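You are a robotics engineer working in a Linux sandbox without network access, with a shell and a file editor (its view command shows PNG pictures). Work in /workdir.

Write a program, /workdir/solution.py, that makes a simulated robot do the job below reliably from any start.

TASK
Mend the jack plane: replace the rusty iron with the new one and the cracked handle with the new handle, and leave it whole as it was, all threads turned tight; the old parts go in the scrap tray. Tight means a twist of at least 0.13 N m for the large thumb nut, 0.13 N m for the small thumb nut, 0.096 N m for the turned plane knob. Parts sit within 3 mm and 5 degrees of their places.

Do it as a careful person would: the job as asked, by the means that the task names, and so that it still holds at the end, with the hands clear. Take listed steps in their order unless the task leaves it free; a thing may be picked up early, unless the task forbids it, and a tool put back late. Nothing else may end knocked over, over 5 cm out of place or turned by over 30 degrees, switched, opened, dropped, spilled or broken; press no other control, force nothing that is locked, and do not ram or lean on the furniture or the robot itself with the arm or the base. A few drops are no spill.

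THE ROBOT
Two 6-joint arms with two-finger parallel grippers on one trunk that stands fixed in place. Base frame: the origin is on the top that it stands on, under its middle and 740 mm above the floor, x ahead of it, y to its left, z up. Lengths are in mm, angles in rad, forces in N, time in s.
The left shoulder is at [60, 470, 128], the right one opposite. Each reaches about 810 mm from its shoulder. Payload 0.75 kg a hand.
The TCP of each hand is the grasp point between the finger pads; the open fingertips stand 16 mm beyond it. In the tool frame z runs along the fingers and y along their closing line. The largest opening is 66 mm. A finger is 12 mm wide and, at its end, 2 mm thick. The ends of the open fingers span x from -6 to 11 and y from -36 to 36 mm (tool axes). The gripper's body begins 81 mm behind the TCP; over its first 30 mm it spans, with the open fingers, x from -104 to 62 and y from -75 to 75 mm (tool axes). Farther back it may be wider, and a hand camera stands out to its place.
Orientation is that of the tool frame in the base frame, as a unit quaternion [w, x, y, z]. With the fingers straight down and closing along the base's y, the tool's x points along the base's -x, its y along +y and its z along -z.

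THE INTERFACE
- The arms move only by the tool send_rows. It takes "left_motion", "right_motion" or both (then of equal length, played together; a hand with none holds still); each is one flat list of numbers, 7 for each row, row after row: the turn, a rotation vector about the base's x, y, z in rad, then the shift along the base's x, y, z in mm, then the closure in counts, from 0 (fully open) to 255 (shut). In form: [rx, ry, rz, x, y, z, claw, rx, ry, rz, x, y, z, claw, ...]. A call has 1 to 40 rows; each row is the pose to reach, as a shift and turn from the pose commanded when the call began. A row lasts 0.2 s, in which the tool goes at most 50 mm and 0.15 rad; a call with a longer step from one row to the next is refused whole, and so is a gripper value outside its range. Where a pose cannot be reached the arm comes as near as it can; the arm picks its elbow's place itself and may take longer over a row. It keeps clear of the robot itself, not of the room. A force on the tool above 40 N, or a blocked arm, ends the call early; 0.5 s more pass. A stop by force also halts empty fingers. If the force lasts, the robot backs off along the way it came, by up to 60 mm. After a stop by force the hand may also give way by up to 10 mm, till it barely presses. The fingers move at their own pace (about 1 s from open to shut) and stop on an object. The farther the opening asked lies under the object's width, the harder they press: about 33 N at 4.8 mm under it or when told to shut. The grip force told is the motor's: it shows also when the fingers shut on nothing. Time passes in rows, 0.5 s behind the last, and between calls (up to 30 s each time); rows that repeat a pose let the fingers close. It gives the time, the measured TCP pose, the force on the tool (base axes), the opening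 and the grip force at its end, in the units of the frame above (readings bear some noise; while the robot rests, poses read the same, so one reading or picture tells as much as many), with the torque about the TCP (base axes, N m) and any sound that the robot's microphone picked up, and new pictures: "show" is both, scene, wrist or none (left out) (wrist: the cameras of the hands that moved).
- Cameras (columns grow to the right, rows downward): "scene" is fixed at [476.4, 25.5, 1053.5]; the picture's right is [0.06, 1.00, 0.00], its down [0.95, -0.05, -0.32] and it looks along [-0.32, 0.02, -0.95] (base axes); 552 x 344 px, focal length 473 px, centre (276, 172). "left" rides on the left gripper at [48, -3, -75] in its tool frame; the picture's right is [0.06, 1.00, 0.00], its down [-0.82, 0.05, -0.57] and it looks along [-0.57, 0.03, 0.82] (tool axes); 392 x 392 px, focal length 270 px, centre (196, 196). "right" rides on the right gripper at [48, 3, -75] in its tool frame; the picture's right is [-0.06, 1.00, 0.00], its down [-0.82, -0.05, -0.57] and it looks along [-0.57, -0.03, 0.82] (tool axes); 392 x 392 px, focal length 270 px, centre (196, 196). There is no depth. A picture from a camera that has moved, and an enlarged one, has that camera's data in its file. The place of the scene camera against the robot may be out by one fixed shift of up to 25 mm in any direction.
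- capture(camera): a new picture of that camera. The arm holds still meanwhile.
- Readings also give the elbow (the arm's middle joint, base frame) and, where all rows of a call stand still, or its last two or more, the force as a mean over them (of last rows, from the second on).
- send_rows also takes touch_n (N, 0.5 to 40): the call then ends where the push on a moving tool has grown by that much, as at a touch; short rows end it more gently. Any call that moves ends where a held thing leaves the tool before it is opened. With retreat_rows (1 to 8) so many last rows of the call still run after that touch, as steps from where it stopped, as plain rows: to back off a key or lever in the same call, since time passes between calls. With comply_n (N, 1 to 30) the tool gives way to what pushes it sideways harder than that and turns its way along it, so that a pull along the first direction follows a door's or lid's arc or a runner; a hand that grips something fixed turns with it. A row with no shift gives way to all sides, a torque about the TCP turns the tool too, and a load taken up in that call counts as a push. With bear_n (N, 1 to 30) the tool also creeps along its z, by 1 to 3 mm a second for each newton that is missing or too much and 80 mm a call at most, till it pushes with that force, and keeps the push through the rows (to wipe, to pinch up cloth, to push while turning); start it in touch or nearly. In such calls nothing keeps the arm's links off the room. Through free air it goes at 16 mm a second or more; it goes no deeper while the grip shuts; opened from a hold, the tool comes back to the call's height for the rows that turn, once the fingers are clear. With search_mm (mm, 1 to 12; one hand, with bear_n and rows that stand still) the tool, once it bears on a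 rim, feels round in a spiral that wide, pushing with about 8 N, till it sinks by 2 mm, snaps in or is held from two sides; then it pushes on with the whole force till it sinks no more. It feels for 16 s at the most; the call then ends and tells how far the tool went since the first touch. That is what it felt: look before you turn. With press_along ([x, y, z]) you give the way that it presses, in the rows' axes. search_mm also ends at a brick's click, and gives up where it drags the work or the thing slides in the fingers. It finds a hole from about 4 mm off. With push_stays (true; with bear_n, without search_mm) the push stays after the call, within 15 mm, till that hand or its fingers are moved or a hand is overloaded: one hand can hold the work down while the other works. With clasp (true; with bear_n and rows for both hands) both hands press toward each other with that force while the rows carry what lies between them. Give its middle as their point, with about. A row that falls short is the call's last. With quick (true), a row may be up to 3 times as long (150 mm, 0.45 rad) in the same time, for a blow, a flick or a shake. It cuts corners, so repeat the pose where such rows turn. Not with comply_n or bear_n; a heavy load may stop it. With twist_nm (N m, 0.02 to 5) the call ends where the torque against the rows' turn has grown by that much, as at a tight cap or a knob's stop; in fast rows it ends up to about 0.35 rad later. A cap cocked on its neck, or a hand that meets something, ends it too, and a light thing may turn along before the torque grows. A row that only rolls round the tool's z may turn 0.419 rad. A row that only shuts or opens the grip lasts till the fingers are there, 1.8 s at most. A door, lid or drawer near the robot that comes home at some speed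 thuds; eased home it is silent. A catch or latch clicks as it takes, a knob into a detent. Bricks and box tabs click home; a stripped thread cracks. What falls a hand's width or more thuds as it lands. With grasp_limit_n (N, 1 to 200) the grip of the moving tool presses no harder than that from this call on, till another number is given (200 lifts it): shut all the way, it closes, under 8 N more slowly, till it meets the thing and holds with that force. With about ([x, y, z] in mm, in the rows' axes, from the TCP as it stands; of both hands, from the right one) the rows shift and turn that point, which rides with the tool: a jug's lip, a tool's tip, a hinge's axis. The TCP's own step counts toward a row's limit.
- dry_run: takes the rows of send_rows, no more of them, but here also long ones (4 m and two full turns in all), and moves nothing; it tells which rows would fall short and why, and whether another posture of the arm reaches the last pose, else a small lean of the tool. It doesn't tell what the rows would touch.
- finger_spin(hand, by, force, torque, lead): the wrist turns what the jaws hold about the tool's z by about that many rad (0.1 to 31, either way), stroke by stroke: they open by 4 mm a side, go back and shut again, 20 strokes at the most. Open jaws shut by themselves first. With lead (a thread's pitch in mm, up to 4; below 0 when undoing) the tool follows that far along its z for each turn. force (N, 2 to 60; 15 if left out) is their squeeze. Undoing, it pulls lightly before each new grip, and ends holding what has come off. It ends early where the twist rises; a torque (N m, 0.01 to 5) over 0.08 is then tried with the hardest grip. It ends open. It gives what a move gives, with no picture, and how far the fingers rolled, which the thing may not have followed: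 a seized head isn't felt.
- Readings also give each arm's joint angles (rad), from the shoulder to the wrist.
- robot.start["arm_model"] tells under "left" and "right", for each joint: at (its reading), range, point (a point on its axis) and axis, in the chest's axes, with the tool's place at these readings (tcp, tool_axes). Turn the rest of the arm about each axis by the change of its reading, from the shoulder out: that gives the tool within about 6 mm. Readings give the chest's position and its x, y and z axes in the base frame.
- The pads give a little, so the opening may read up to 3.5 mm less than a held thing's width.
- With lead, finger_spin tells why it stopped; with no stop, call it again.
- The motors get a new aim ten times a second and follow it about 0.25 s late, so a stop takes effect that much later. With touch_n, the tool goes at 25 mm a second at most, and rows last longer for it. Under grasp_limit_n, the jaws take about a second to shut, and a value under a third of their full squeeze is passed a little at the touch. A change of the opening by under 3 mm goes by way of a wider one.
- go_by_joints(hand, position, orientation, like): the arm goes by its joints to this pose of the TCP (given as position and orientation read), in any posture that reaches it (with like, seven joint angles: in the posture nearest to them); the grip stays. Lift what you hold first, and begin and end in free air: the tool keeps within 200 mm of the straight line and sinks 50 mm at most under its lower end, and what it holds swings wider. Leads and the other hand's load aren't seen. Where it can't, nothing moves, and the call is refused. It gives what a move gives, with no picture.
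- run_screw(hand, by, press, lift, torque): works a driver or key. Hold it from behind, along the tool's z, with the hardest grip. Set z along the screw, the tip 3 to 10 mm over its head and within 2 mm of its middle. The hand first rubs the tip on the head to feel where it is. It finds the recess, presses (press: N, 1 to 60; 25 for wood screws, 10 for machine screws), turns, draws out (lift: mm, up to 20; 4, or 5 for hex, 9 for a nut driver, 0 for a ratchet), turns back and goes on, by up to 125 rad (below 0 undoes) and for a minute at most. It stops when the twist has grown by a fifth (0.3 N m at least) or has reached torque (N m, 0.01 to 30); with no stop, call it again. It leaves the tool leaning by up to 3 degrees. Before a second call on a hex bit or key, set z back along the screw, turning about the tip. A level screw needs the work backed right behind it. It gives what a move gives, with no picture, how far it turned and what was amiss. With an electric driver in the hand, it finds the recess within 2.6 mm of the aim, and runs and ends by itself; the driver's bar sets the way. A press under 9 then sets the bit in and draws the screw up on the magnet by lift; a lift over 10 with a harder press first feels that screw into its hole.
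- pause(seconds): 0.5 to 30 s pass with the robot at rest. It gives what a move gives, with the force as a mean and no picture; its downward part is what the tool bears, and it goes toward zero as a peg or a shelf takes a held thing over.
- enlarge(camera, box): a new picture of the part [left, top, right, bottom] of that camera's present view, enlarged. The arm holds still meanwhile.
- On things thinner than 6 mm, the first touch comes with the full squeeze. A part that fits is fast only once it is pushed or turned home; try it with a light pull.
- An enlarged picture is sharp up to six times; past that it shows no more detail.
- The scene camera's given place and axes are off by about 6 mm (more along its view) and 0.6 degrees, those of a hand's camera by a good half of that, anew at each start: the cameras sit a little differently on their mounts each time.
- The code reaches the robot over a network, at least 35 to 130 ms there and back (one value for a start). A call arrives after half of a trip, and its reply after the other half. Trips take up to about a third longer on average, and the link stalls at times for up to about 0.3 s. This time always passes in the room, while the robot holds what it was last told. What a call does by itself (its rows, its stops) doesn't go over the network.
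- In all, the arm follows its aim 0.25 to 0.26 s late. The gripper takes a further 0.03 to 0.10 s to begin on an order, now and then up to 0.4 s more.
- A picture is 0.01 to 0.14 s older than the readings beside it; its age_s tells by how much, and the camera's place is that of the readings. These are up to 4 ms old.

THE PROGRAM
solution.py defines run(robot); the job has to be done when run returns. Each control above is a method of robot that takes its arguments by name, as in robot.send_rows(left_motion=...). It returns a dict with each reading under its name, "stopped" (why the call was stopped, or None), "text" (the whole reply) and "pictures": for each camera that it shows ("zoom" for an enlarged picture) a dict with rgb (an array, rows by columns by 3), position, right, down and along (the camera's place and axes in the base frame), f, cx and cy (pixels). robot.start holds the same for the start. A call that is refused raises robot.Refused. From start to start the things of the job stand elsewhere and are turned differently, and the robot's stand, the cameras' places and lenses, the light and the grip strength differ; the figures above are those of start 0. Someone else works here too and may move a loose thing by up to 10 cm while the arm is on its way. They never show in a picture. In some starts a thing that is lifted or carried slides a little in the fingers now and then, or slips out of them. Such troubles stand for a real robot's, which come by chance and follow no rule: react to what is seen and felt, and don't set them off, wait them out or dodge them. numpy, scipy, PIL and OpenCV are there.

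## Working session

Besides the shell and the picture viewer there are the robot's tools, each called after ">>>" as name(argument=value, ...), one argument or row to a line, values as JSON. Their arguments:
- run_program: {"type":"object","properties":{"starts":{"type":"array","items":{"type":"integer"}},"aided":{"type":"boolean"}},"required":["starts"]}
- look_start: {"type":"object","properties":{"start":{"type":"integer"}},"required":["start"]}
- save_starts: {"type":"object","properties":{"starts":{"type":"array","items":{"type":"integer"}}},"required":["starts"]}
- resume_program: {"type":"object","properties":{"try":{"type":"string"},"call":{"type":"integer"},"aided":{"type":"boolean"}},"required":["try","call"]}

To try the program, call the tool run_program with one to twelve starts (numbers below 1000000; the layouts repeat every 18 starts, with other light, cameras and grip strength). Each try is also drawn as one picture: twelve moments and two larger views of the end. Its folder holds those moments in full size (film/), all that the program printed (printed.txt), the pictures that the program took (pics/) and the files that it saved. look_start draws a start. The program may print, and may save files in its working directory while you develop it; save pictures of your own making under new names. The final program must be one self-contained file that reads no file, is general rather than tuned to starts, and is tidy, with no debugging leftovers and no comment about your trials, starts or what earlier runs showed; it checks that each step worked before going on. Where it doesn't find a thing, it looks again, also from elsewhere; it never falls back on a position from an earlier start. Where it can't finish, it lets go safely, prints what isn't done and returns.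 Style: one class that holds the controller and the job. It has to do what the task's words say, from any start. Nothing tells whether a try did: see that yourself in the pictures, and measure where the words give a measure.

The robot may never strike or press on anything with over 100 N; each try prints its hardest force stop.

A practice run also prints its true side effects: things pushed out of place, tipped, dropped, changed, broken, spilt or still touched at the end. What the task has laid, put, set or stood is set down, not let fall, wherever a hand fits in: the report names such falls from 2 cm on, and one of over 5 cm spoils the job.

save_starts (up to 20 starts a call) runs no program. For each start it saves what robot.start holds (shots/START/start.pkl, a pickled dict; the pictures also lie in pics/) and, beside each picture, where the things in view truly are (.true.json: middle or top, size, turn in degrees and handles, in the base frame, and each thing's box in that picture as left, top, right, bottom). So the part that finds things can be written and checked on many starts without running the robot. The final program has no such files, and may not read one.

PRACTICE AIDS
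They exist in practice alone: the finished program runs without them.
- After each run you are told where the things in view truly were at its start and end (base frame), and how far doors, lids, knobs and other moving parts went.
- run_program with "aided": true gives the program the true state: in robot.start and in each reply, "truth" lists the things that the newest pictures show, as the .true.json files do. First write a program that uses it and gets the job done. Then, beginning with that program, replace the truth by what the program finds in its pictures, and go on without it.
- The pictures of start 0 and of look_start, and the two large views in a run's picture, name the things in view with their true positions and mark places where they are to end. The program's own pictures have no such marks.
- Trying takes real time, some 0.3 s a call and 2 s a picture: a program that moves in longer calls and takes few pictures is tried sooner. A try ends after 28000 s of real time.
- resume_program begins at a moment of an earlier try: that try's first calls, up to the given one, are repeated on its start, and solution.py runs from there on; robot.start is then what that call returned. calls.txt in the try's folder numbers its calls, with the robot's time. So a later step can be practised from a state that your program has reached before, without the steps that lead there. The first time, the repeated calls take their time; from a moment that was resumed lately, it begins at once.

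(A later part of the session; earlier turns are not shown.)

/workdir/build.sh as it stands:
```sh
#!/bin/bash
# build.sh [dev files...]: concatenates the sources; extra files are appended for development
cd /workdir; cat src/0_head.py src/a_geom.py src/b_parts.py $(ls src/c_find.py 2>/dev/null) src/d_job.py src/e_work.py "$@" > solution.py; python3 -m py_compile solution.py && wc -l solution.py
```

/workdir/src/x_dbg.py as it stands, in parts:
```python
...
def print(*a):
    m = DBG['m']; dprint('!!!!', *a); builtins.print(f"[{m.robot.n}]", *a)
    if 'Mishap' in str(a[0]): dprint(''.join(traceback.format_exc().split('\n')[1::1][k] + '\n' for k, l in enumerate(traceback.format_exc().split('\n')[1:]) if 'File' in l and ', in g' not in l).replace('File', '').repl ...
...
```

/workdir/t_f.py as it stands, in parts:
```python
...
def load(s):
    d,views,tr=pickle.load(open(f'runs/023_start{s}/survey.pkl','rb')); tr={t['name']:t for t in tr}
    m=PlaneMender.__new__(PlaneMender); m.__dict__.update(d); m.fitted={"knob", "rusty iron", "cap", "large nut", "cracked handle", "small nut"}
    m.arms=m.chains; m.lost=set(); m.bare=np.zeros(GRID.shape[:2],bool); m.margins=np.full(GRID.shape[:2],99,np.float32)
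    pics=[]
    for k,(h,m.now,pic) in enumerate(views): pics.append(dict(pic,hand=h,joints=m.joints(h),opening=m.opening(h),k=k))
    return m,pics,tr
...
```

>>> resume_program(
  try="043_start198",
  call=438,
  aided=true,
)

```text
start 198: the program ran to its end; ended at 1438 s after 181 calls; force stops 0; side effects: none; picture: runs/044_start198/film.png
truly, at the start (base frame, mm): jack plane middle [164.0, -20.0, 54.0], turned 113.0 degrees; new iron middle [243.0, 322.0, 14.0], turned 75.0 degrees; lever cap middle [173.0, -41.0, 26.0], turned 113.0 degrees; new handle middle [53.0, 199.0, 47.0], turned -3.0 degrees; turned plane knob middle [212.0, -130.0, 32.0], turned 113.0 degrees; large thumb nut middle [171.0, -35.0, 50.0], turned 113.0 degrees; small thumb nut middle [126.0, 70.0, 107.0], turned 113.0 degrees; rusty iron middle [171.0, -35.0, 16.0], turned 113.0 degrees; cracked handle middle [126.0, 70.0, 53.0], turned 113.0 degrees; scrap top [210.0, -280.0, 4.0], turned 90.0 degrees; scrap tray middle [210.0, -280.0, 14.0], turned 90.0 degrees; iron rest middle [214.0, 330.0, 6.0], turned 75.0 degrees
truly, at the end (base frame, mm): jack plane middle [161.0, -19.0, 54.0], turned 111.0 degrees; new iron middle [243.0, 322.0, 14.0], turned 75.0 degrees; lever cap middle [169.0, -41.0, 26.0], turned 111.0 degrees; new handle middle [53.0, 199.0, 47.0], turned -3.0 degrees; turned plane knob middle [203.0, -131.0, 32.0], turned 111.0 degrees; large thumb nut middle [167.0, -34.0, 50.0], turned -45.0 degrees; small thumb nut middle [126.0, 73.0, 107.0], turned -13.0 degrees; rusty iron middle [167.0, -35.0, 16.0], turned 111.0 degrees; cracked handle middle [126.0, 73.0, 53.0], turned 111.0 degrees; scrap top [210.0, -280.0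, 4.0], turned 90.0 degrees; iron rest middle [214.0, 330.0, 6.0], turned 75.0 degrees; scrap tray middle [210.0, -280.0, 14.0], turned 90.0 degrees
```

```bash
cd /workdir && cp -r src src_v4 && ./build.sh src/x_dbg.py
```

```text
2149 solution.py
```

>>> run_program(
  starts=[209,210,211,212,213,214,215,216,217,218,219,220],
  aided=true,
)

```text
start 209: the program ran to its end; ended at 1639 s after 765 calls; force stops 0; side effects: none; picture: runs/045_start209/film.png
truly, at the start (base frame, mm): jack plane middle [150.0, 79.0, 54.0], turned 78.0 degrees; new iron middle [183.0, 350.0, 14.0], turned 108.0 degrees; lever cap middle [145.0, 57.0, 26.0], turned 78.0 degrees; new handle middle [20.0, 242.0, 47.0], turned -101.0 degrees; turned plane knob middle [125.0, -39.0, 32.0], turned 78.0 degrees; large thumb nut middle [147.0, 63.0, 50.0], turned 78.0 degrees; small thumb nut middle [171.0, 174.0, 107.0], turned 78.0 degrees; rusty iron middle [147.0, 62.0, 16.0], turned 78.0 degrees; cracked handle middle [171.0, 174.0, 53.0], turned 78.0 degrees; scrap top [160.0, -230.0, 4.0], turned 90.0 degrees; iron rest middle [154.0, 341.0, 6.0], turned 108.0 degrees; scrap tray middle [160.0, -230.0, 14.0], turned 90.0 degrees
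truly, at the end (base frame, mm): jack plane middle [149.0, 93.0, 54.0], turned 73.0 degrees; new iron middle [144.0, 77.0, 16.0], turned 73.0 degrees; lever cap middle [143.0, 70.0, 26.0], turned 73.0 degrees; new handle middle [178.0, 186.0, 53.0], turned 73.0 degrees; turned plane knob middle [114.0, -22.0, 32.0], turned 73.0 degrees; large thumb nut middle [144.0, 77.0, 50.0], turned 93.0 degrees; small thumb nut middle [177.0, 187.0, 107.0], turned -171.0 degrees; rusty iron middle [222.0, -229.0, 6.0], turned 90.0 degrees; cracked handle middle [160.0, -245.0, 51.0], turned 90.0 degrees; scrap top [160.0, -230.0, 4.0], turned 90.0 degrees; iron rest middle [155.0, 341.0, 6.0], turned 108.0 degrees; scrap tray middle [160.0, -230.0, 14.0], turned 90.0 degrees
[765] The plane is mended.

start 210: the program ran to its end; ended at 1721 s after 815 calls; force stops 0; side effects: none; picture: runs/045_start210/film.png
truly, at the start (base frame, mm): jack plane middle [114.0, -17.0, 54.0], turned 82.0 degrees; new iron middle [115.0, 311.0, 14.0], turned 84.0 degrees; lever cap middle [111.0, -40.0, 26.0], turned 82.0 degrees; new handle middle [-5.0, 156.0, 47.0], turned -178.0 degrees; turned plane knob middle [97.0, -136.0, 32.0], turned 82.0 degrees; large thumb nut middle [112.0, -33.0, 50.0], turned 82.0 degrees; small thumb nut middle [128.0, 80.0, 107.0], turned 82.0 degrees; rusty iron middle [112.0, -34.0, 16.0], turned 82.0 degrees; cracked handle middle [128.0, 80.0, 53.0], turned 82.0 degrees; scrap top [160.0, -280.0, 4.0], turned 90.0 degrees; scrap tray middle [160.0, -280.0, 14.0], turned 90.0 degrees; iron rest middle [85.0, 314.0, 6.0], turned 84.0 degrees
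truly, at the end (base frame, mm): jack plane middle [116.0, -20.0, 54.0], turned 79.0 degrees; new iron middle [112.0, -37.0, 15.0], turned 79.0 degrees; lever cap middle [111.0, -43.0, 26.0], turned 79.0 degrees; new handle middle [135.0, 75.0, 53.0], turned 79.0 degrees; turned plane knob middle [93.0, -138.0, 32.0], turned 79.0 degrees; large thumb nut middle [113.0, -36.0, 50.0], turned 107.0 degrees; small thumb nut middle [134.0, 76.0, 107.0], turned 173.0 degrees; rusty iron middle [157.0, -263.0, 6.0], turned 0.0 degrees; cracked handle middle [201.0, -318.0, 51.0], turned 180.0 degrees; scrap top [160.0, -280.0, 4.0], turned 90.0 degrees; scrap tray middle [160.0, -280.0, 14.0], turned 90.0 degrees; iron rest middle [85.0, 314.0, 6.0], turned 84.0 degrees
[815] The plane is mended.

start 211: the program ran to its end; ended at 1622 s after 811 calls; force stops 0; side effects: none; picture: runs/045_start211/film.png
truly, at the start (base frame, mm): jack plane middle [164.0, 83.0, 54.0], turned 107.0 degrees; new iron middle [301.0, 309.0, 14.0], turned 82.0 degrees; lever cap middle [170.0, 61.0, 26.0], turned 107.0 degrees; new handle middle [127.0, 333.0, 47.0], turned -109.0 degrees; turned plane knob middle [198.0, -32.0, 32.0], turned 107.0 degrees; large thumb nut middle [168.0, 67.0, 50.0], turned 107.0 degrees; small thumb nut middle [135.0, 177.0, 107.0], turned 107.0 degrees; rusty iron middle [168.0, 67.0, 16.0], turned 107.0 degrees; cracked handle middle [135.0, 177.0, 53.0], turned 107.0 degrees; iron rest middle [272.0, 313.0, 6.0], turned 82.0 degrees; scrap tray middle [210.0, -230.0, 14.0], turned 90.0 degrees
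truly, at the end (base frame, mm): jack plane middle [158.0, 100.0, 54.0], turned 105.0 degrees; new iron middle [163.0, 83.0, 15.0], turned 105.0 degrees; lever cap middle [164.0, 78.0, 26.0], turned 105.0 degrees; new handle middle [133.0, 195.0, 53.0], turned 105.0 degrees; turned plane knob middle [189.0, -16.0, 32.0], turned 105.0 degrees; large thumb nut middle [162.0, 85.0, 50.0], turned -147.0 degrees; rusty iron middle [255.0, -228.0, 6.0], turned -89.0 degrees; cracked handle middle [165.0, -269.0, 51.0], turned -180.0 degrees; scrap top [210.0, -230.0, 4.0], turned 90.0 degrees; iron rest middle [272.0, 313.0, 6.0], turned 82.0 degrees; scrap tray middle [210.0, -230.0, 14.0], turned 90.0 degrees
[305] Mishap: the large nut is not where it was.
[811] The plane is mended.

start 212: the program ran to its end; ended at 2194 s after 1024 calls; force stops 1, the hardest at 46 N; side effects: none; picture: runs/045_start212/film.png
truly, at the start (base frame, mm): jack plane middle [109.0, 36.0, 54.0], turned 99.0 degrees; new iron middle [103.0, 286.0, 14.0], turned 112.0 degrees; lever cap middle [113.0, 14.0, 26.0], turned 99.0 degrees; new handle middle [240.0, 95.0, 47.0], turned 114.0 degrees; turned plane knob middle [128.0, -82.0, 32.0], turned 99.0 degrees; large thumb nut middle [112.0, 20.0, 50.0], turned 99.0 degrees; small thumb nut middle [94.0, 133.0, 107.0], turned 99.0 degrees; rusty iron middle [112.0, 20.0, 16.0], turned 99.0 degrees; cracked handle middle [94.0, 133.0, 53.0], turned 99.0 degrees; scrap top [160.0, -230.0, 4.0], turned 90.0 degrees; scrap tray middle [160.0, -230.0, 14.0], turned 90.0 degrees; iron rest middle [76.0, 274.0, 6.0], turned 112.0 degrees
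truly, at the end (base frame, mm): jack plane middle [108.0, 41.0, 54.0], turned 99.0 degrees; new iron middle [110.0, 24.0, 16.0], turned 99.0 degrees; lever cap middle [112.0, 18.0, 26.0], turned 99.0 degrees; new handle middle [92.0, 137.0, 53.0], turned 100.0 degrees; turned plane knob middle [127.0, -78.0, 32.0], turned 99.0 degrees; large thumb nut middle [110.0, 25.0, 50.0], turned -11.0 degrees; small thumb nut middle [92.0, 138.0, 107.0], turned 81.0 degrees; rusty iron middle [222.0, -228.0, 6.0], turned -90.0 degrees; cracked handle middle [160.0, -245.0, 51.0], turned -90.0 degrees; scrap top [160.0, -230.0, 4.0], turned 90.0 degrees; scrap tray middle [160.0, -230.0, 14.0], turned 90.0 degrees; iron rest middle [157.0, 223.0, 6.0], turned 75.0 degrees
[268] Mishap: the left arm stopped in row 25 (left hand): the held thing left the tool; the commanded pose is now the measured one.
[304] Mishap: the new iron is not where it was.
[373] Mishap: the left arm has no clear way.
[413] Mishap: the left arm stopped in row 8 (left hand): the force on the tool passed its limit at 46 N (the readings are from after the stop); the commanded pose is now the measured one.
[851] Mishap: the small nut is not where it was.
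[1024] The plane is mended.

start 213: the program ran to its end; ended at 1672 s after 773 calls; force stops 0; side effects: none; picture: runs/045_start213/film.png
truly, at the start (base frame, mm): jack plane middle [139.0, 92.0, 54.0], turned 78.0 degrees; new iron middle [262.0, 335.0, 14.0], turned 89.0 degrees; lever cap middle [135.0, 70.0, 26.0], turned 78.0 degrees; new handle middle [91.0, 114.0, 30.0], turned 141.0 degrees; turned plane knob middle [115.0, -26.0, 32.0], turned 78.0 degrees; large thumb nut middle [136.0, 76.0, 50.0], turned 78.0 degrees; small thumb nut middle [159.0, 188.0, 107.0], turned 78.0 degrees; rusty iron middle [136.0, 75.0, 16.0], turned 78.0 degrees; cracked handle middle [159.0, 188.0, 53.0], turned 78.0 degrees; scrap top [160.0, -230.0, 4.0], turned 90.0 degrees; iron rest middle [232.0, 336.0, 6.0], turned 89.0 degrees; scrap tray middle [160.0, -230.0, 14.0], turned 90.0 degrees
truly, at the end (base frame, mm): jack plane middle [139.0, 102.0, 54.0], turned 77.0 degrees; new iron middle [135.0, 85.0, 16.0], turned 77.0 degrees; lever cap middle [133.0, 79.0, 26.0], turned 77.0 degrees; new handle middle [161.0, 197.0, 53.0], turned 77.0 degrees; turned plane knob middle [112.0, -15.0, 32.0], turned 77.0 degrees; large thumb nut middle [136.0, 86.0, 50.0], turned 113.0 degrees; small thumb nut middle [161.0, 197.0, 107.0], turned 103.0 degrees; rusty iron middle [99.0, -230.0, 6.0], turned 91.0 degrees; cracked handle middle [204.0, -188.0, 51.0], turned 0.0 degrees; scrap top [160.0, -230.0, 4.0], turned 90.0 degrees; iron rest middle [232.0, 336.0, 6.0], turned 89.0 degrees; scrap tray middle [160.0, -230.0, 14.0], turned 90.0 degrees
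[773] The plane is mended.

start 214: the program ran to its end; ended at 1597 s after 751 calls; force stops 0; side effects: none; picture: runs/045_start214/film.png
truly, at the start (base frame, mm): jack plane middle [198.0, -7.0, 54.0], turned 97.0 degrees; new iron middle [209.0, 346.0, 14.0], turned 106.0 degrees; lever cap middle [201.0, -29.0, 26.0], turned 97.0 degrees; new handle middle [58.0, 128.0, 47.0], turned -160.0 degrees; turned plane knob middle [214.0, -126.0, 32.0], turned 97.0 degrees; large thumb nut middle [200.0, -23.0, 50.0], turned 97.0 degrees; small thumb nut middle [185.0, 90.0, 107.0], turned 97.0 degrees; rusty iron middle [200.0, -23.0, 16.0], turned 97.0 degrees; cracked handle middle [185.0, 90.0, 53.0], turned 97.0 degrees; scrap top [210.0, -280.0, 4.0], turned 90.0 degrees; scrap tray middle [210.0, -280.0, 14.0], turned 90.0 degrees; iron rest middle [180.0, 337.0, 6.0], turned 106.0 degrees
truly, at the end (base frame, mm): jack plane middle [194.0, -9.0, 54.0], turned 97.0 degrees; new iron middle [195.0, -26.0, 16.0], turned 97.0 degrees; lever cap middle [197.0, -32.0, 26.0], turned 97.0 degrees; new handle middle [183.0, 88.0, 53.0], turned 97.0 degrees; turned plane knob middle [208.0, -128.0, 32.0], turned 97.0 degrees; large thumb nut middle [196.0, -25.0, 50.0], turned 128.0 degrees; small thumb nut middle [182.0, 89.0, 107.0], turned -149.0 degrees; rusty iron middle [273.0, -280.0, 6.0], turned 90.0 degrees; cracked handle middle [165.0, -293.0, 51.0], turned 179.0 degrees; scrap top [210.0, -280.0, 4.0], turned 90.0 degrees; iron rest middle [180.0, 337.0, 6.0], turned 106.0 degrees; scrap tray middle [210.0, -280.0, 14.0], turned 90.0 degrees
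[751] The plane is mended.

start 215: the program ran to its end; ended at 1701 s after 798 calls; force stops 0; side effects: none; picture: runs/045_start215/film.png
truly, at the start (base frame, mm): jack plane middle [166.0, 23.0, 54.0], turned 77.0 degrees; new iron middle [184.0, 303.0, 14.0], turned 64.0 degrees; lever cap middle [161.0, 2.0, 26.0], turned 77.0 degrees; new handle middle [10.0, 128.0, 47.0], turned 116.0 degrees; turned plane knob middle [140.0, -94.0, 32.0], turned 77.0 degrees; large thumb nut middle [162.0, 8.0, 50.0], turned 77.0 degrees; small thumb nut middle [187.0, 119.0, 107.0], turned 77.0 degrees; rusty iron middle [162.0, 7.0, 16.0], turned 77.0 degrees; cracked handle middle [187.0, 119.0, 53.0], turned 77.0 degrees; scrap top [160.0, -280.0, 4.0], turned 90.0 degrees; iron rest middle [157.0, 316.0, 6.0], turned 64.0 degrees; scrap tray middle [160.0, -280.0, 14.0], turned 90.0 degrees
truly, at the end (base frame, mm): jack plane middle [163.0, 20.0, 54.0], turned 78.0 degrees; new iron middle [159.0, 3.0, 16.0], turned 78.0 degrees; lever cap middle [158.0, -3.0, 26.0], turned 78.0 degrees; new handle middle [183.0, 117.0, 53.0], turned 79.0 degrees; turned plane knob middle [138.0, -97.0, 32.0], turned 78.0 degrees; large thumb nut middle [159.0, 5.0, 50.0], turned 112.0 degrees; small thumb nut middle [183.0, 116.0, 107.0], turned -168.0 degrees; rusty iron middle [226.0, -285.0, 6.0], turned 90.0 degrees; cracked handle middle [161.0, -297.0, 51.0], turned -90.0 degrees; scrap top [161.0, -280.0, 4.0], turned 90.0 degrees; iron rest middle [157.0, 316.0, 6.0], turned 64.0 degrees; scrap tray middle [161.0, -280.0, 14.0], turned 90.0 degrees
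[153] Mishap: the left arm stopped in row 7 (left hand): the held thing left the tool; the commanded pose is now the measured one.
[798] The plane is mended.

start 216: the program ran to its end; ended at 1615 s after 775 calls; force stops 0; side effects: none; picture: runs/045_start216/film.png
truly, at the start (base frame, mm): jack plane middle [164.0, -20.0, 54.0], turned 113.0 degrees; new iron middle [243.0, 322.0, 14.0], turned 75.0 degrees; lever cap middle [173.0, -41.0, 26.0], turned 113.0 degrees; new handle middle [52.0, 199.0, 47.0], turned -3.0 degrees; turned plane knob middle [212.0, -130.0, 32.0], turned 113.0 degrees; large thumb nut middle [171.0, -35.0, 50.0], turned 113.0 degrees; small thumb nut middle [126.0, 70.0, 107.0], turned 113.0 degrees; rusty iron middle [171.0, -35.0, 16.0], turned 113.0 degrees; cracked handle middle [126.0, 70.0, 53.0], turned 113.0 degrees; scrap top [210.0, -280.0, 4.0], turned 90.0 degrees; scrap tray middle [210.0, -280.0, 14.0], turned 90.0 degrees; iron rest middle [214.0, 330.0, 6.0], turned 75.0 degrees
truly, at the end (base frame, mm): jack plane middle [162.0, -18.0, 54.0], turned 111.0 degrees; new iron middle [167.0, -35.0, 15.0], turned 111.0 degrees; lever cap middle [170.0, -39.0, 26.0], turned 110.0 degrees; new handle middle [127.0, 74.0, 53.0], turned 111.0 degrees; turned plane knob middle [204.0, -130.0, 32.0], turned 111.0 degrees; large thumb nut middle [167.0, -33.0, 50.0], turned 176.0 degrees; small thumb nut middle [127.0, 74.0, 107.0], turned -128.0 degrees; rusty iron middle [272.0, -281.0, 6.0], turned 90.0 degrees; cracked handle middle [211.0, -294.0, 51.0], turned -90.0 degrees; scrap top [210.0, -280.0, 4.0], turned 90.0 degrees; iron rest middle [214.0, 330.0, 6.0], turned 75.0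 degrees; scrap tray middle [210.0, -280.0, 14.0], turned 90.0 degrees
[294] Mishap: the large nut is not where it was.
[775] The plane is mended.

start 217: the program ran to its end; ended at 1738 s after 848 calls; force stops 0; side effects: none; picture: runs/045_start217/film.png
truly, at the start (base frame, mm): jack plane middle [103.0, 66.0, 54.0], turned 95.0 degrees; new iron middle [254.0, 254.0, 14.0], turned 120.0 degrees; lever cap middle [105.0, 43.0, 26.0], turned 95.0 degrees; new handle middle [218.0, 258.0, 28.0], turned -143.0 degrees; turned plane knob middle [113.0, -54.0, 32.0], turned 95.0 degrees; large thumb nut middle [104.0, 50.0, 50.0], turned 95.0 degrees; small thumb nut middle [95.0, 163.0, 107.0], turned 95.0 degrees; rusty iron middle [104.0, 49.0, 16.0], turned 95.0 degrees; cracked handle middle [95.0, 163.0, 53.0], turned 95.0 degrees; scrap top [160.0, -230.0, 4.0], turned 90.0 degrees; iron rest middle [228.0, 239.0, 6.0], turned 120.0 degrees; scrap tray middle [160.0, -230.0, 14.0], turned 90.0 degrees
truly, at the end (base frame, mm): jack plane middle [101.0, 72.0, 54.0], turned 95.0 degrees; new iron middle [103.0, 55.0, 16.0], turned 95.0 degrees; lever cap middle [104.0, 49.0, 26.0], turned 95.0 degrees; new handle middle [93.0, 169.0, 53.0], turned 95.0 degrees; turned plane knob middle [112.0, -47.0, 32.0], turned 95.0 degrees; large thumb nut middle [103.0, 57.0, 50.0], turned 85.0 degrees; small thumb nut middle [93.0, 170.0, 107.0], turned -158.0 degrees; rusty iron middle [221.0, -229.0, 6.0], turned -90.0 degrees; cracked handle middle [116.0, -190.0, 51.0], turned -1.0 degrees; scrap top [160.0, -230.0, 4.0], turned 90.0 degrees; iron rest middle [228.0, 239.0, 6.0], turned 120.0 degrees; scrap tray middle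 [160.0, -230.0, 14.0], turned 90.0 degrees
[848] The plane is mended.

start 218: the program ran to its end; ended at 1590 s after 784 calls; force stops 0; side effects: none; picture: runs/045_start218/film.png
truly, at the start (base frame, mm): jack plane middle [161.0, 28.0, 54.0], turned 111.0 degrees; new iron middle [262.0, 318.0, 14.0], turned 107.0 degrees; lever cap middle [170.0, 7.0, 26.0], turned 111.0 degrees; new handle middle [33.0, 146.0, 47.0], turned -96.0 degrees; turned plane knob middle [205.0, -83.0, 32.0], turned 111.0 degrees; large thumb nut middle [167.0, 13.0, 50.0], turned 111.0 degrees; small thumb nut middle [125.0, 119.0, 107.0], turned 111.0 degrees; rusty iron middle [167.0, 13.0, 16.0], turned 111.0 degrees; cracked handle middle [125.0, 119.0, 53.0], turned 111.0 degrees; iron rest middle [233.0, 309.0, 6.0], turned 107.0 degrees; scrap tray middle [160.0, -230.0, 14.0], turned 90.0 degrees
truly, at the end (base frame, mm): jack plane middle [156.0, 42.0, 54.0], turned 112.0 degrees; new iron middle [163.0, 26.0, 15.0], turned 112.0 degrees; lever cap middle [165.0, 21.0, 26.0], turned 113.0 degrees; new handle middle [119.0, 132.0, 53.0], turned 113.0 degrees; turned plane knob middle [202.0, -69.0, 32.0], turned 112.0 degrees; large thumb nut middle [162.0, 27.0, 50.0], turned -159.0 degrees; small thumb nut middle [119.0, 133.0, 107.0], turned -132.0 degrees; rusty iron middle [220.0, -227.0, 6.0], turned -90.0 degrees; cracked handle middle [117.0, -188.0, 51.0], turned 0.0 degrees; scrap top [160.0, -230.0, 4.0], turned 90.0 degrees; iron rest middle [233.0, 309.0, 6.0], turned 107.0 degrees; scrap tray middle [160.0, -230.0, 14.0], turned 90.0 degrees
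[784] The plane is mended.

start 219: the program ran to its end; ended at 1516 s after 747 calls; force stops 0; side effects: none; picture: runs/045_start219/film.png
truly, at the start (base frame, mm): jack plane middle [145.0, 60.0, 54.0], turned 100.0 degrees; new iron middle [214.0, 352.0, 14.0], turned 101.0 degrees; lever cap middle [149.0, 38.0, 26.0], turned 100.0 degrees; new handle middle [274.0, 29.0, 47.0], turned 114.0 degrees; turned plane knob middle [166.0, -58.0, 32.0], turned 100.0 degrees; large thumb nut middle [147.0, 44.0, 50.0], turned 100.0 degrees; small thumb nut middle [127.0, 156.0, 107.0], turned 100.0 degrees; rusty iron middle [148.0, 43.0, 16.0], turned 100.0 degrees; cracked handle middle [127.0, 156.0, 53.0], turned 100.0 degrees; scrap top [160.0, -230.0, 4.0], turned 90.0 degrees; iron rest middle [184.0, 346.0, 6.0], turned 101.0 degrees; scrap tray middle [160.0, -230.0, 14.0], turned 90.0 degrees
truly, at the end (base frame, mm): jack plane middle [141.0, 74.0, 54.0], turned 98.0 degrees; new iron middle [143.0, 56.0, 16.0], turned 98.0 degrees; lever cap middle [143.0, 50.0, 26.0], turned 98.0 degrees; new handle middle [128.0, 170.0, 53.0], turned 97.0 degrees; turned plane knob middle [157.0, -45.0, 32.0], turned 98.0 degrees; large thumb nut middle [143.0, 58.0, 50.0], turned 5.0 degrees; small thumb nut middle [128.0, 171.0, 107.0], turned 26.0 degrees; rusty iron middle [101.0, -229.0, 6.0], turned 90.0 degrees; cracked handle middle [206.0, -189.0, 51.0], turned 0.0 degrees; scrap top [160.0, -230.0, 4.0], turned 90.0 degrees; iron rest middle [184.0, 345.0, 6.0], turned 101.0 degrees; scrap tray middle [160.0, -230.0, 14.0], turned 90.0 degrees
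[747] The plane is mended.

start 220: the program ran to its end; ended at 1488 s after 700 calls; force stops 0; side effects: none; picture: runs/045_start220/film.png
truly, at the start (base frame, mm): jack plane middle [154.0, 81.0, 54.0], turned 73.0 degrees; new iron middle [241.0, 388.0, 14.0], turned 96.0 degrees; lever cap middle [148.0, 59.0, 26.0], turned 73.0 degrees; new handle middle [-24.0, 178.0, 47.0], turned 81.0 degrees; turned plane knob middle [120.0, -34.0, 32.0], turned 73.0 degrees; large thumb nut middle [149.0, 65.0, 50.0], turned 73.0 degrees; small thumb nut middle [182.0, 175.0, 107.0], turned 73.0 degrees; rusty iron middle [149.0, 65.0, 16.0], turned 73.0 degrees; cracked handle middle [182.0, 175.0, 53.0], turned 73.0 degrees; scrap tray middle [160.0, -230.0, 14.0], turned 90.0 degrees
truly, at the end (base frame, mm): jack plane middle [152.0, 93.0, 54.0], turned 71.0 degrees; new iron middle [147.0, 77.0, 16.0], turned 71.0 degrees; lever cap middle [144.0, 71.0, 26.0], turned 71.0 degrees; new handle middle [185.0, 185.0, 53.0], turned 71.0 degrees; turned plane knob middle [113.0, -21.0, 32.0], turned 71.0 degrees; large thumb nut middle [147.0, 78.0, 50.0], turned 90.0 degrees; small thumb nut middle [185.0, 185.0, 107.0], turned -174.0 degrees; rusty iron middle [220.0, -232.0, 6.0], turned 91.0 degrees; cracked handle middle [161.0, -243.0, 51.0], turned 90.0 degrees; scrap top [160.0, -230.0, 4.0], turned 90.0 degrees; iron rest middle [211.0, 385.0, 6.0], turned 96.0 degrees; scrap tray middle [160.0, -230.0, 14.0], turned 90.0 degrees
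[700] The plane is mended.
```

View /workdir/runs/045_start211/film.png

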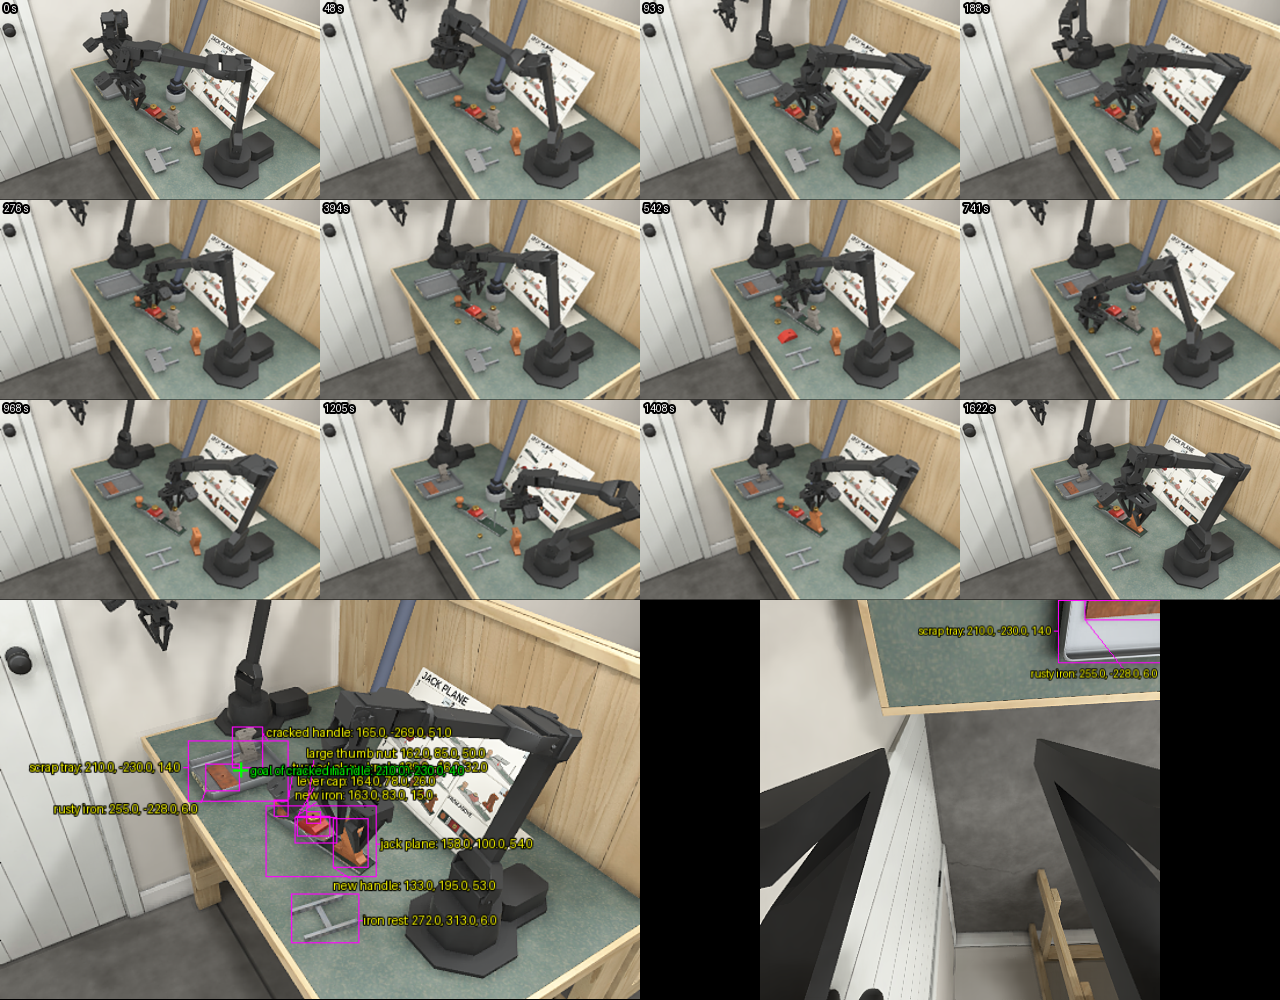

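```bash
cd /workdir; grep -v '"", line\|fit o\|settle' runs/045_start212/log.txt | awk '/==== 6 / {f=1} /==== 7 / {f=0} f' | cut -c1-175 | sed 's/miss \[[^]]*\] \[[^]]*\] //' | head -120
```

```text
==== 6 fit new iron call 226 t 565.6 real 05:48:42
[226-226 t566] plan new iron None
[226-226 t566] plan new iron left tool tilt 0 -> [ 73.2 257.8  14. ] y-59.7 t0.0
[227-228 t578] travel right at [ 310. -430.  316.] F [0.9, -0.4, -0.2] w 59.2
[227-229 t583] travel left at [ 99. 281.  94.] F [-0.9, 0.4, 0.6] w 60.6
[229-230 t584] look left new iron new iron [103, 286, 14] 112 0
[230-231 t586] glide left at [100. 279.  59.] F [0.6, 0.8, 0.7] w 60.6
[231-232 t586] look left new iron new iron [103, 286, 14] 112 0
[232-233 t589] glide left at [100. 279.  24.] F [0.7, -0.8, 0.1] w 60.6
[233-234 t590] look left new iron new iron [103, 286, 14] 112 0
[236-237 t594] close left new iron w 46.6 G 31.9
[237-237 t594] take left new iron [ 3.81 -0.26 11.08]
[237-238 t596] glide left at [101. 273.  41.] F [0.0, -0.8, -1.2] w 46.6
[238-239 t598] glide left at [101. 269.  53.] F [0.8, -1.3, -2.1] w 46.6
[239-240 t600] glide left at [101. 264.  65.] F [1.0, -0.3, -1.4] w 46.6
[241-242 t610] travel left at [ 72. 260.  70.] F [1.0, -0.8, -3.4] w 46.6
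[243-244 t614] glide left at [ 70. 263.  35.] F [0.0, 0.7, -1.8] w 46.6
[246-247 t618] glide left at [ 70. 263.  31.] F [-0.9, 0.0, 0.9] w 46.6
[247-248 t620] glide left at [ 70. 263.  28.] F [0.5, -0.3, -0.4] w 46.6
[248-249 t622] glide left at [ 70. 263.  25.] F [-0.4, 0.6, 0.7] w 46.6
[249-250 t623] glide left at [ 70. 263.  22.] F [2.0, 2.4, 13.7] w 46.6
[253-254 t628] look left new iron new iron [80, 254, 14] -60 0
[254-254 t628] plan new iron left tool tilt 0 -> [104.1  16.2  15.6] y99.2 t12.0
[255-256 t632] travel left at [ 96. 218.  99.] F [-0.7, 2.5, -1.3] w 59.5
[256-257 t633] look left new iron new iron [80, 254, 14] -60 0
[257-258 t635] glide left at [ 96. 217.  64.] F [-0.9, 1.3, -0.1] w 59.5
[258-259 t636] look left new iron new iron [80, 254, 14] -60 0
[259-260 t638] glide left at [ 96. 217.  29.] F [-0.2, 1.1, -2.4] w 59.5
[260-261 t639] look left new iron new iron [80, 254, 14] -60 0
[262-263 t643] close left new iron w 46.1 G 31.9
[263-263 t643] take left new iron [-44.     0.27  15.59]
[263-264 t645] glide left at [ 96. 217.  46.] F [-0.8, 0.3, -1.3] w 46.1
[264-265 t647] glide left at [ 96. 217.  58.] F [0.2, 0.1, -1.0] w 46.2
[265-266 t649] glide left at [ 96. 217.  70.] F [0.3, 0.0, -2.7] w 46.2
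  [268] send_rows {} STOP stopped in row 25 (left hand): the held thing left the tool; the commanded pose is now the measured one
!!!! Mishap: the left arm stopped in row 25 (left hand): the held thing left the tool; the commanded pose is now the measured one.

---- recover new iron set()
[269-270 t658] anchor left [158.53 229.49 101.62] F [-0.6, -0.8, -0.3]
[271-272 t663] travel left at [190. 234. 296.] F [-0.1, -0.2, -0.8] w 65.9
[273-273 t664] candidates new iron [147.1 307.8   1.4] y6.5 t1.3 ; [151.9 306.5  14.2] y6.6 t6.5 ; [155.8 308.9   1. ] y-173.5 t1.6 TRUE new iron [153, 307, 2] 6 0
[274-275 t670] travel left at [197. 308. 216.] F [0.1, 0.2, -1.3] w 65.9
[276-277 t675] travel left at [168. 345. 186.] F [1.2, -1.0, 0.1] w 65.9
[278-279 t681] travel left at [128. 340. 166.] F [-1.3, 0.1, 0.7] w 65.9
[273-280 t682] study left new iron True [147.1 306.7   2. ] y6.4 t0.0 fitted False TRUE new iron [153, 307, 2] 6 0
[280-280 t682] plan new iron None
[280-280 t682] plan new iron left tool tilt 0 -> [ 96.3 267.1  14. ] y-67.7 t0.0
[281-282 t690] travel left at [198. 312.  87.] F [2.3, -2.0, 0.3] w 59.7
[282-283 t691] look left new iron new iron [153, 307, 2] 6 0
[283-284 t693] glide left at [198. 312.  52.] F [-0.4, 1.8, -0.4] w 59.7
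[284-285 t694] look left new iron new iron [153, 307, 2] 6 0
[285-286 t696] glide left at [198. 312.  17.] F [1.2, -1.0, 0.1] w 59.7
[286-287 t697] look left new iron new iron [153, 307, 2] 6 0
[288-289 t700] close left new iron w 46.9 G 32.0
[289-289 t700] take left new iron [51.09 -0.02 16.2 ]
[289-290 t702] glide left at [199. 312.  34.] F [-0.6, 0.0, -2.6] w 46.9
[290-291 t704] glide left at [199. 312.  46.] F [0.2, 0.4, -3.1] w 46.9
[291-292 t706] glide left at [199. 312.  58.] F [0.6, -0.4, -2.3] w 46.9
[293-294 t713] travel left at [116. 220.  75.] F [0.7, -0.4, -3.3] w 46.9
[295-296 t716] glide left at [116. 220.  40.] F [-0.8, 1.4, -3.3] w 46.9
[296-297 t718] glide left at [116. 220.  36.] F [0.5, -0.5, -0.8] w 46.9
[297-298 t719] glide left at [116. 220.  33.] F [0.5, -1.1, -0.1] w 46.9
[298-299 t721] glide left at [116. 220.  30.] F [-1.0, -0.3, 0.1] w 46.9
[299-300 t723] glide left at [116. 220.  27.] F [0.2, -0.4, 5.7] w 46.9
!!!! Mishap: the new iron is not where it was.

---- recover new iron {'new iron'}
[306-307 t736] travel left at [101. 103. 296.] F [-1.0, 3.3, -2.6] w 65.8
[308-308 t737] candidates plane [102.4  35.8  -0.7] y99.0 t0.4 TRUE jack plan [110, 36, 54] 99 0
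[309-310 t741] travel left at [102.  88. 216.] F [-0.7, -0.7, -0.1] w 65.8
[311-312 t747] travel left at [139.  59. 186.] F [0.0, 2.8, -1.4] w 65.8
[313-314 t753] travel left at [135.  19. 166.] F [-0.6, -0.1, 0.3] w 65.8
[308-315 t754] study left plane True [102.2  37.2  -0. ] y99.0 t0.0 fitted False TRUE jack plan [110, 36, 54] 99 0
[316-317 t758] travel left at [158. 231. 296.] F [0.6, -1.9, 0.5] w 65.8
[318-318 t759] candidates new iron [ 95.8 256.7  18.2] y110.6 t21.5 TRUE new iron [96, 264, 11] -70 22
[319-320 t764] travel left at [135. 240. 216.] F [-0.5, -1.2, 0.8] w 65.8
[321-322 t769] travel left at [128. 286. 186.] F [0.2, -1.2, 1.3] w 65.8
[318-323 t770] study left new iron False [ 91.4 264.9  12.1] y-69.6 t21.9 fitted False TRUE new iron [96, 264, 11] -70 22
[323-324 t772] travel left at [149. 296. 256.] F [0.1, 0.5, -3.1] w 65.8
[325-325 t773] candidates new iron [-163.7   72.    20. ] y90.5 t3.5 ; [-139.5   86.3   41.5] y90.1 t0.4 ; [-184.2   61.     1.7] y91.3 t6.5 TRUE new iron [96, 264, 11] -70 22
[326-327 t781] travel left at [-115.  158.  216.] F [1.3, 0.9, -1.4] w 65.8
[328-329 t788] travel left at [-201.   92.  186.] F [0.3, 0.1, 0.5] w 65.8
[325-330 t789] study left new iron False [-180.6   62.9    5. ] y-90.5 t5.0 fitted False TRUE new iron [96, 264, 11] -70 22
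[330-331 t794] travel left at [ 41. 234. 276.] F [-0.5, -0.2, -0.6] w 65.8
[332-332 t794] candidates new iron [ 93.  258.2  21.1] y109.5 t5.7 ; [ 97.4 257.7   8.5] y110.3 t11.3 TRUE new iron [96, 264, 11] -70 22
[333-334 t798] travel left at [ 43. 242. 216.] F [-0.4, -2.4, 1.6] w 65.8
[335-336 t804] travel left at [ 49. 288. 186.] F [0.4, -0.6, 0.3] w 65.8
[337-338 t809] travel left at [ 86. 304. 166.] F [0.9, 0.2, 0.9] w 65.8
[332-339 t810] study left new iron False [ 85.5 267.3  29.5] y-70.0 t1.3 fitted False TRUE new iron [96, 264, 11] -70 22
[339-340 t813] travel left at [ 97. 321. 236.] F [0.3, 0.1, -2.1] w 65.8
[341-341 t813] candidates new iron [ 93.3 269.6  23.3] y110.6 t24.2 TRUE new iron [96, 264, 11] -70 22
[342-343 t817] travel left at [ 92. 318. 216.] F [0.9, 0.1, 1.0] w 65.8
[344-345 t823] travel left at [129. 289. 186.] F [-0.4, -1.0, 0.8] w 65.8
[341-346 t824] study left new iron False [ 91.6 267.2  10.6] y-69.5 t21.0 fitted False TRUE new iron [96, 264, 11] -70 22
[346-346 t824] tumbled new iron [ 91.5 267.9  11.9] y-69.5 t21.4 ; [ 94.7 259.5  11.9] y-69.5 t159.1
[347-348 t830] travel left at [141. 267. 216.] F [-0.3, 0.5, -0.9] w 65.8
[349-350 t835] travel left at [113. 231. 186.] F [-0.3, 0.1, 0.5] w 65.8
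[351-352 t843] travel left at [110. 300. 166.] F [-0.3, -1.5, 0.1] w 65.8
[346-353 t844] study left new iron False [ 91.4 267.1  11.6] y-69.8 t21.2 fitted False TRUE new iron [96, 264, 11] -70 22
[354-355 t849] travel left at [142. 266. 216.] F [-0.6, 2.0, -1.6] w 65.8
[356-357 t854] travel left at [114. 230. 186.] F [-0.3, 0.8, -0.1] w 65.8
[358-359 t862] travel left at [111. 299. 166.] F [0.7, -1.4, -0.7] w 65.8
[353-360 t863] study left new iron False [ 91.7 266.4  11.4] y-69.8 t21.0 fitted False TRUE new iron [96, 264, 11] -70 22
[361-362 t872] travel left at [300. 410. 316.] F [-0.8, 0.4, -1.7] w 65.8
[363-363 t873] candidates new iron  TRUE new iron [96, 264, 11] -70 22
[363-364 t877] travel left at [270. 120. 316.] F [-1.9, 3.6, -3.1] w 65.8
[365-365 t878] candidates new iron  TRUE new iron [96, 264, 11] -70 22
[365-367 t890] travel left at [180. 210. 316.] F [-0.3, -0.3, -0.3] w 65.8
[368-368 t891] candidates new iron [-144.7   75.2   40.5] y86.7 t3.4 ; [-164.6   69.6   21.3] y87.1 t2.0 ; [-186.8   62.7   -0.1] y91.5 t4.2 TRUE new iron [96, 264, 11] -70 22
[369-370 t898] travel left at [-98. 160. 216.] F [-0.6, -0.9, -0.5] w 65.8
[371-372 t904] travel left at [-190.  147.  186.] F [0.3, -0.4, -0.7] w 65.8
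[368-373 t904] study left new iron False [-172.2   70.8   18.9] y-91.5 t2.6 fitted False TRUE new iron [96, 264, 11] -70 22
!!!! Mishap: the left arm has no clear way.

---- recover new iron {'new iron'}
[374-375 t911] travel left at [ 69.  98. 296.] F [-0.4, -2.0, 0.5] w 65.8
[376-376 t912] candidates plane [106.5  44.1   1.2] y99.1 t0.7 TRUE jack plan [110, 36, 54] 99 0
[377-378 t917] travel left at [ 83.  84. 216.] F [-1.2, 2.2, -2.9] w 65.8
[379-380 t922] travel left at [129.  78. 186.] F [-0.8, -0.2, -0.4] w 65.8
[381-382 t928] travel left at [145.  41. 166.] F [0.3, -1.7, 1.8] w 65.8
```

```bash
cd /workdir && tail -12 runs/045_start211/log.txt | cut -c1-190; tail -3 runs/045_start211/calls.txt; python3 - <<'EOF'
import pickle
L=pickle.load(open('runs/045_start211/log.pkl','rb'))
for n,k,kw,r in L[-3:]:
    print(n,k,list(kw),len(kw.get('left_motion',[]))//7,r['time'],r['left_position'],r['left_joint angles'],r['left_gripper_width'],r['stopped'],[l for l in r['text'].split('\n') if not l.startswith(('left','right','chest','time','truth'))])
EOF
grep -v '"", line\|fit o\|settle\|travel' runs/045_start212/log.txt | awk '/==== 6 / {f=1} /==== 7 / {f=0} f' | cut -c1-175 | sed 's/miss \[[^]]*\] \[[^]]*\] //' | awk '/no clear way/ {f=1} f' | head -60; python3 - <<'EOF'
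import pickle
L=pickle.load(open('/workdir/runs/045_start212/log.pkl','rb')); last=None
for n,k,kw,r in L:
    for t in r.get('truth',[]):
        if t['name']=='iron rest' and (t['centre'],t['yaw'])!=last: last=(t['centre'],t['yaw']); print(n,last)
EOF
```

```text
[790-791 t1598] settle left at [167.  85.  62.] miss [-0.1 -0.3 -0.1] [ 0.1 -0.2 -0.8] F [-0.1, -0.6, 0.2] w 42.7
[791-792 t1598] close left large nut w 29.0 G 30.7
[792-807 t1613] wring left 0.27 j5 -0.009 F [0.1, 2.6, 0.1] G 30.9 -0.02 0.02 0.00 0.18 0.19 0.22 0.17 0.15 0.11 0.05 0.13 0.18 0.13 0.23 0.25 0.27 0.27 0.28 jack plan [158, 100, 54] 105 0 |
[808-809 t1616] glide left at [167.  85.  98.] miss [0. 0. 0.] [-0.6  0.6  0.2] F [-0.4, 1.3, -0.6] w 43.3
   fit o213 confirm plane share 0.85 step [-0.   0.1  0. ] [ 0.2 -0.   0.2]
[809-810 t1617] look left plane jack plan [158, 100, 54] 105 0 | large thu [162, 85, 50] -147 0
   fit o214 gauge large nut share 0.99 step [-0.1  2.7  0.1] [ 1.5 -0.   3. ]
[810-810 t1617] gauge large nut [ 1.5 -0.   3. ] y0.1 t2.7
==== 15 unload None call 810 t 1616.9 real 06:02:03
==== 16 withdraw None call 810 t 1616.9 real 06:02:03
[810-811 t1622] travel left at [310. 430. 316.] miss [-0.1 -0.1 -0.3] [-1.4 -1.3 -0.3] F [0.7, 0.1, 0.4] w 43.3
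!!!! The plane is mended.
809 1616.1 s send_rows
810 1616.9 s send_rows
811 1622.1 s send_rows
809 send_rows ['left_motion'] 9 1616.1 [166.5, 86.9, 100.2] [1.286, 0.204, 0.0, 1.742, 0.03, 1.199, -0.024] 43.3 None []
810 send_rows ['left_motion', 'show'] 1 1616.9 [166.5, 86.8, 100.4] [1.286, 0.204, 0.0, 1.742, 0.03, 1.201, -0.024] 43.3 None []
811 send_rows ['left_motion'] 22 1622.1 [307.6, 429.6, 317.2] [0.148, -0.314, 0.0, 1.597, 0.017, 1.862, 0.131] 43.3 None []
!!!! Mishap: the left arm has no clear way.

---- recover new iron {'new iron'}
[376-376 t912] candidates plane [106.5  44.1   1.2] y99.1 t0.7 TRUE jack plan [110, 36, 54] 99 0
[376-383 t929] study left plane True [107.8  39.2   0. ] y99.1 t0.0 fitted False TRUE jack plan [110, 36, 54] 99 0
[386-386 t934] candidates new iron [ 96.  259.2   3.4] y109.6 t18.1 ; [-201.6  109.3   18. ] y177.9 t1.9 ; [-188.9  116.2   36.4] y175.1 t9.0 TRUE new iron [96, 264, 11] -70 2
[386-393 t952] study left new iron False [ 94.8 267.8   9.5] y-69.9 t20.9 fitted False TRUE new iron [96, 264, 11] -70 22
[395-395 t955] candidates new iron [-158.6   78.8   21.2] y91.0 t2.3 ; [-178.    63.5    1.6] y94.4 t5.5 ; [-139.6   92.9   40.3] y91.8 t4.4 TRUE new iron [96, 264, 11] -70 22
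[395-398 t965] study left new iron False [-163.    75.4   16.2] y-91.2 t1.4 fitted False TRUE new iron [96, 264, 11] -70 22
[400-400 t972] candidates new iron [ 96.6 267.   10. ] y109.5 t9.7 ; [ 95.9 260.3  20.1] y109.8 t3.9 TRUE new iron [96, 264, 11] -70 22
[400-407 t988] study left new iron True [ 95.2 266.1  11.1] y-69.7 t20.4 fitted False TRUE new iron [96, 264, 11] -70 22
[407-407 t988] plan new iron left tool tilt 24 -> [110.7  22.3  15.5] y99.1 t12.0
[409-410 t995] look left new iron new iron [96, 264, 11] -70 22
[410-411 t997] glide left at [ 94. 223.  53.] F [0.7, 0.7, -0.4] w 60.2
[411-412 t998] look left new iron new iron [96, 264, 11] -70 22
  [413] send_rows {} STOP stops so far: 1, the hardest at 46 N / stopped in row 8 (left hand): the force on the tool passed its limit at 46 N (the readings are from after the 
!!!! Mishap: the left arm stopped in row 8 (left hand): the force on the tool passed its limit at 46 N (the readings are from after the stop); the commanded pose is now the me

---- recover new iron set()
[413-414 t1001] anchor left [105.7  221.75  29.03] F [-0.2, -0.9, -0.4]
[418-418 t1010] candidates plane [106.6  37.8   0.6] y99.3 t0.1 TRUE jack plan [110, 36, 54] 99 0
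[418-425 t1027] study left plane True [107.8  38.4   0. ] y99.4 t0.0 fitted False TRUE jack plan [110, 36, 54] 99 0
[428-428 t1033] candidates new iron [100.4 257.5  19.1] y111.0 t22.0 TRUE new iron [96, 264, 11] -70 22
[428-433 t1044] study left new iron False [ 95.9 265.6  11.9] y-69.3 t22.0 fitted False TRUE new iron [96, 264, 11] -70 22
[435-435 t1047] candidates new iron [-133.7   83.7   41.2] y-86.8 t3.2 ; [-133.7   87.    41.4] y88.8 t0.9 ; [-178.5   60.6    1.2] y93.3 t7.1 TRUE new iron [96, 264, 11] -70 
[435-440 t1060] study left new iron False [-165.5   72.1   16.8] y-89.5 t5.3 fitted False TRUE new iron [96, 264, 11] -70 22
[442-442 t1065] candidates new iron [ 97.6 267.7  20. ] y109.8 t3.8 ; [104.2 263.7   4.7] y111.3 t11.1 TRUE new iron [96, 264, 11] -70 22
[442-449 t1082] study left new iron True [ 97.3 270.1  10.8] y-69.5 t19.5 fitted False TRUE new iron [96, 264, 11] -70 22
[449-449 t1082] plan new iron left tool tilt 23 -> [113.5  22.4  15.5] y99.3 t12.0
[451-452 t1092] look left new iron new iron [96, 264, 11] -70 22
[452-453 t1094] glide left at [ 97. 232.  51.] F [-1.0, -0.2, -1.0] w 55.9
[453-454 t1094] look left new iron new iron [96, 264, 11] -70 22
[454-455 t1097] glide left at [111. 230.  19.] F [-7.4, 14.0, 29.1] w 54.6
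[455-456 t1098] look left new iron new iron [96, 264, 11] -70 22
[456-457 t1099] close left new iron w 46.2 G 31.9
[457-457 t1099] take left new iron [-44.96  -1.31   4.59]
[457-458 t1102] glide left at [108. 227.  40.] F [0.2, -0.1, -2.8] w 46.2
[458-459 t1104] glide left at [108. 227.  52.] F [0.5, -0.3, -2.7] w 46.2
[459-460 t1106] glide left at [108. 227.  64.] F [-0.1, -0.8, -1.8] w 46.2
[463-464 t1122] look left plane jack plan [110, 36, 54] 99 0 | new iron [112, 20, 77] 99 13 grip [-0.3 -1.2 -0.2] [-46.   -0.6   6.2] h 60.6
[464-465 t1124] glide left at [108.  62.  84.] F [-0.5, 0.7, -1.7] w 46.2
[465-466 t1125] look left plane jack plan [110, 36, 54] 99 0 | new iron [113, 21, 61] 99 14 grip [-0.2 -3.3 -0.2] [-45.8  -0.6   7. ] h 44.6
[464-476 t1140] thread left new iron h 34.7 off [ 7.5 -0.2] F [-0.2, 1.3, -3.6]
[476-477 t1142] glide left at [108.  62.  69.] F [-0.2, -0.7, -2.0] w 46.2
[477-478 t1143] look left plane jack plan [110, 36, 54] 99 0 | new iron [113, 19, 50] 99 9 grip [-0.2 -1.  -0.3] [-45.4  -0.5   4.8] h 33.7
[478-479 t1145] glide left at [108.  62.  61.] F [0.4, 0.4, -1.7] w 46.2
[479-480 t1146] look left plane jack plan [110, 36, 54] 99 0 | new iron [112, 20, 40] 99 12 grip [-0.2 -1.1 -0.2] [-45.4  -0.4   4.7] h 23.4
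[483-484 t1152] glide left at [108.  62.  52.] F [0.3, -3.4, -2.2] w 46.2
[484-485 t1153] look left plane jack plan [110, 36, 54] 99 0 | new iron [112, 20, 31] 99 12 grip [-0.  -1.  -0.2] [-45.6  -0.4   5.1] h 14.3
[488-489 t1160] glide left at [108.  62.  45.] F [0.7, -4.9, -1.9] w 46.2
[489-490 t1160] look left plane jack plan [110, 36, 54] 99 0 | new iron [112, 20, 23] 99 12 grip [-0.1  1.6 -0.2] [-46.1  -0.4   4.6] h 6.2
[493-494 t1168] glide left at [108.  62.  38.] F [0.9, -1.8, -1.2] w 46.2
[494-495 t1168] look left plane jack plan [109, 38, 54] 99 0 | new iron [112, 21, 16] 99 12 grip [-0.1  2.7 -0.1] [-45.3  -0.3   3.3] h -0.7
[497-498 t1173] look left plane jack plan [109, 38, 54] 99 0 | new iron [112, 21, 16] 99 12
[498-498 t1173] gauge new iron [ 0.   0.5 -0.8] y-0.2 t2.2
1 ([76.0, 274.0, 6.0], 112.0)
250 ([75.0, 274.0, 6.0], 112.0)
264 ([75.0, 274.0, 6.0], 113.0)
265 ([76.0, 272.0, 6.0], 112.0)
268 ([154.0, 220.0, 6.0], 79.0)
301 ([155.0, 220.0, 6.0], 79.0)
458 ([155.0, 221.0, 6.0], 80.0)
491 ([155.0, 221.0, 6.0], 79.0)
492 ([155.0, 222.0, 6.0], 79.0)
577 ([156.0, 224.0, 6.0], 77.0)
724 ([156.0, 225.0, 6.0], 76.0)
742 ([157.0, 223.0, 6.0], 76.0)
882 ([157.0, 222.0, 6.0], 75.0)
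905 ([157.0, 223.0, 6.0], 75.0)
```

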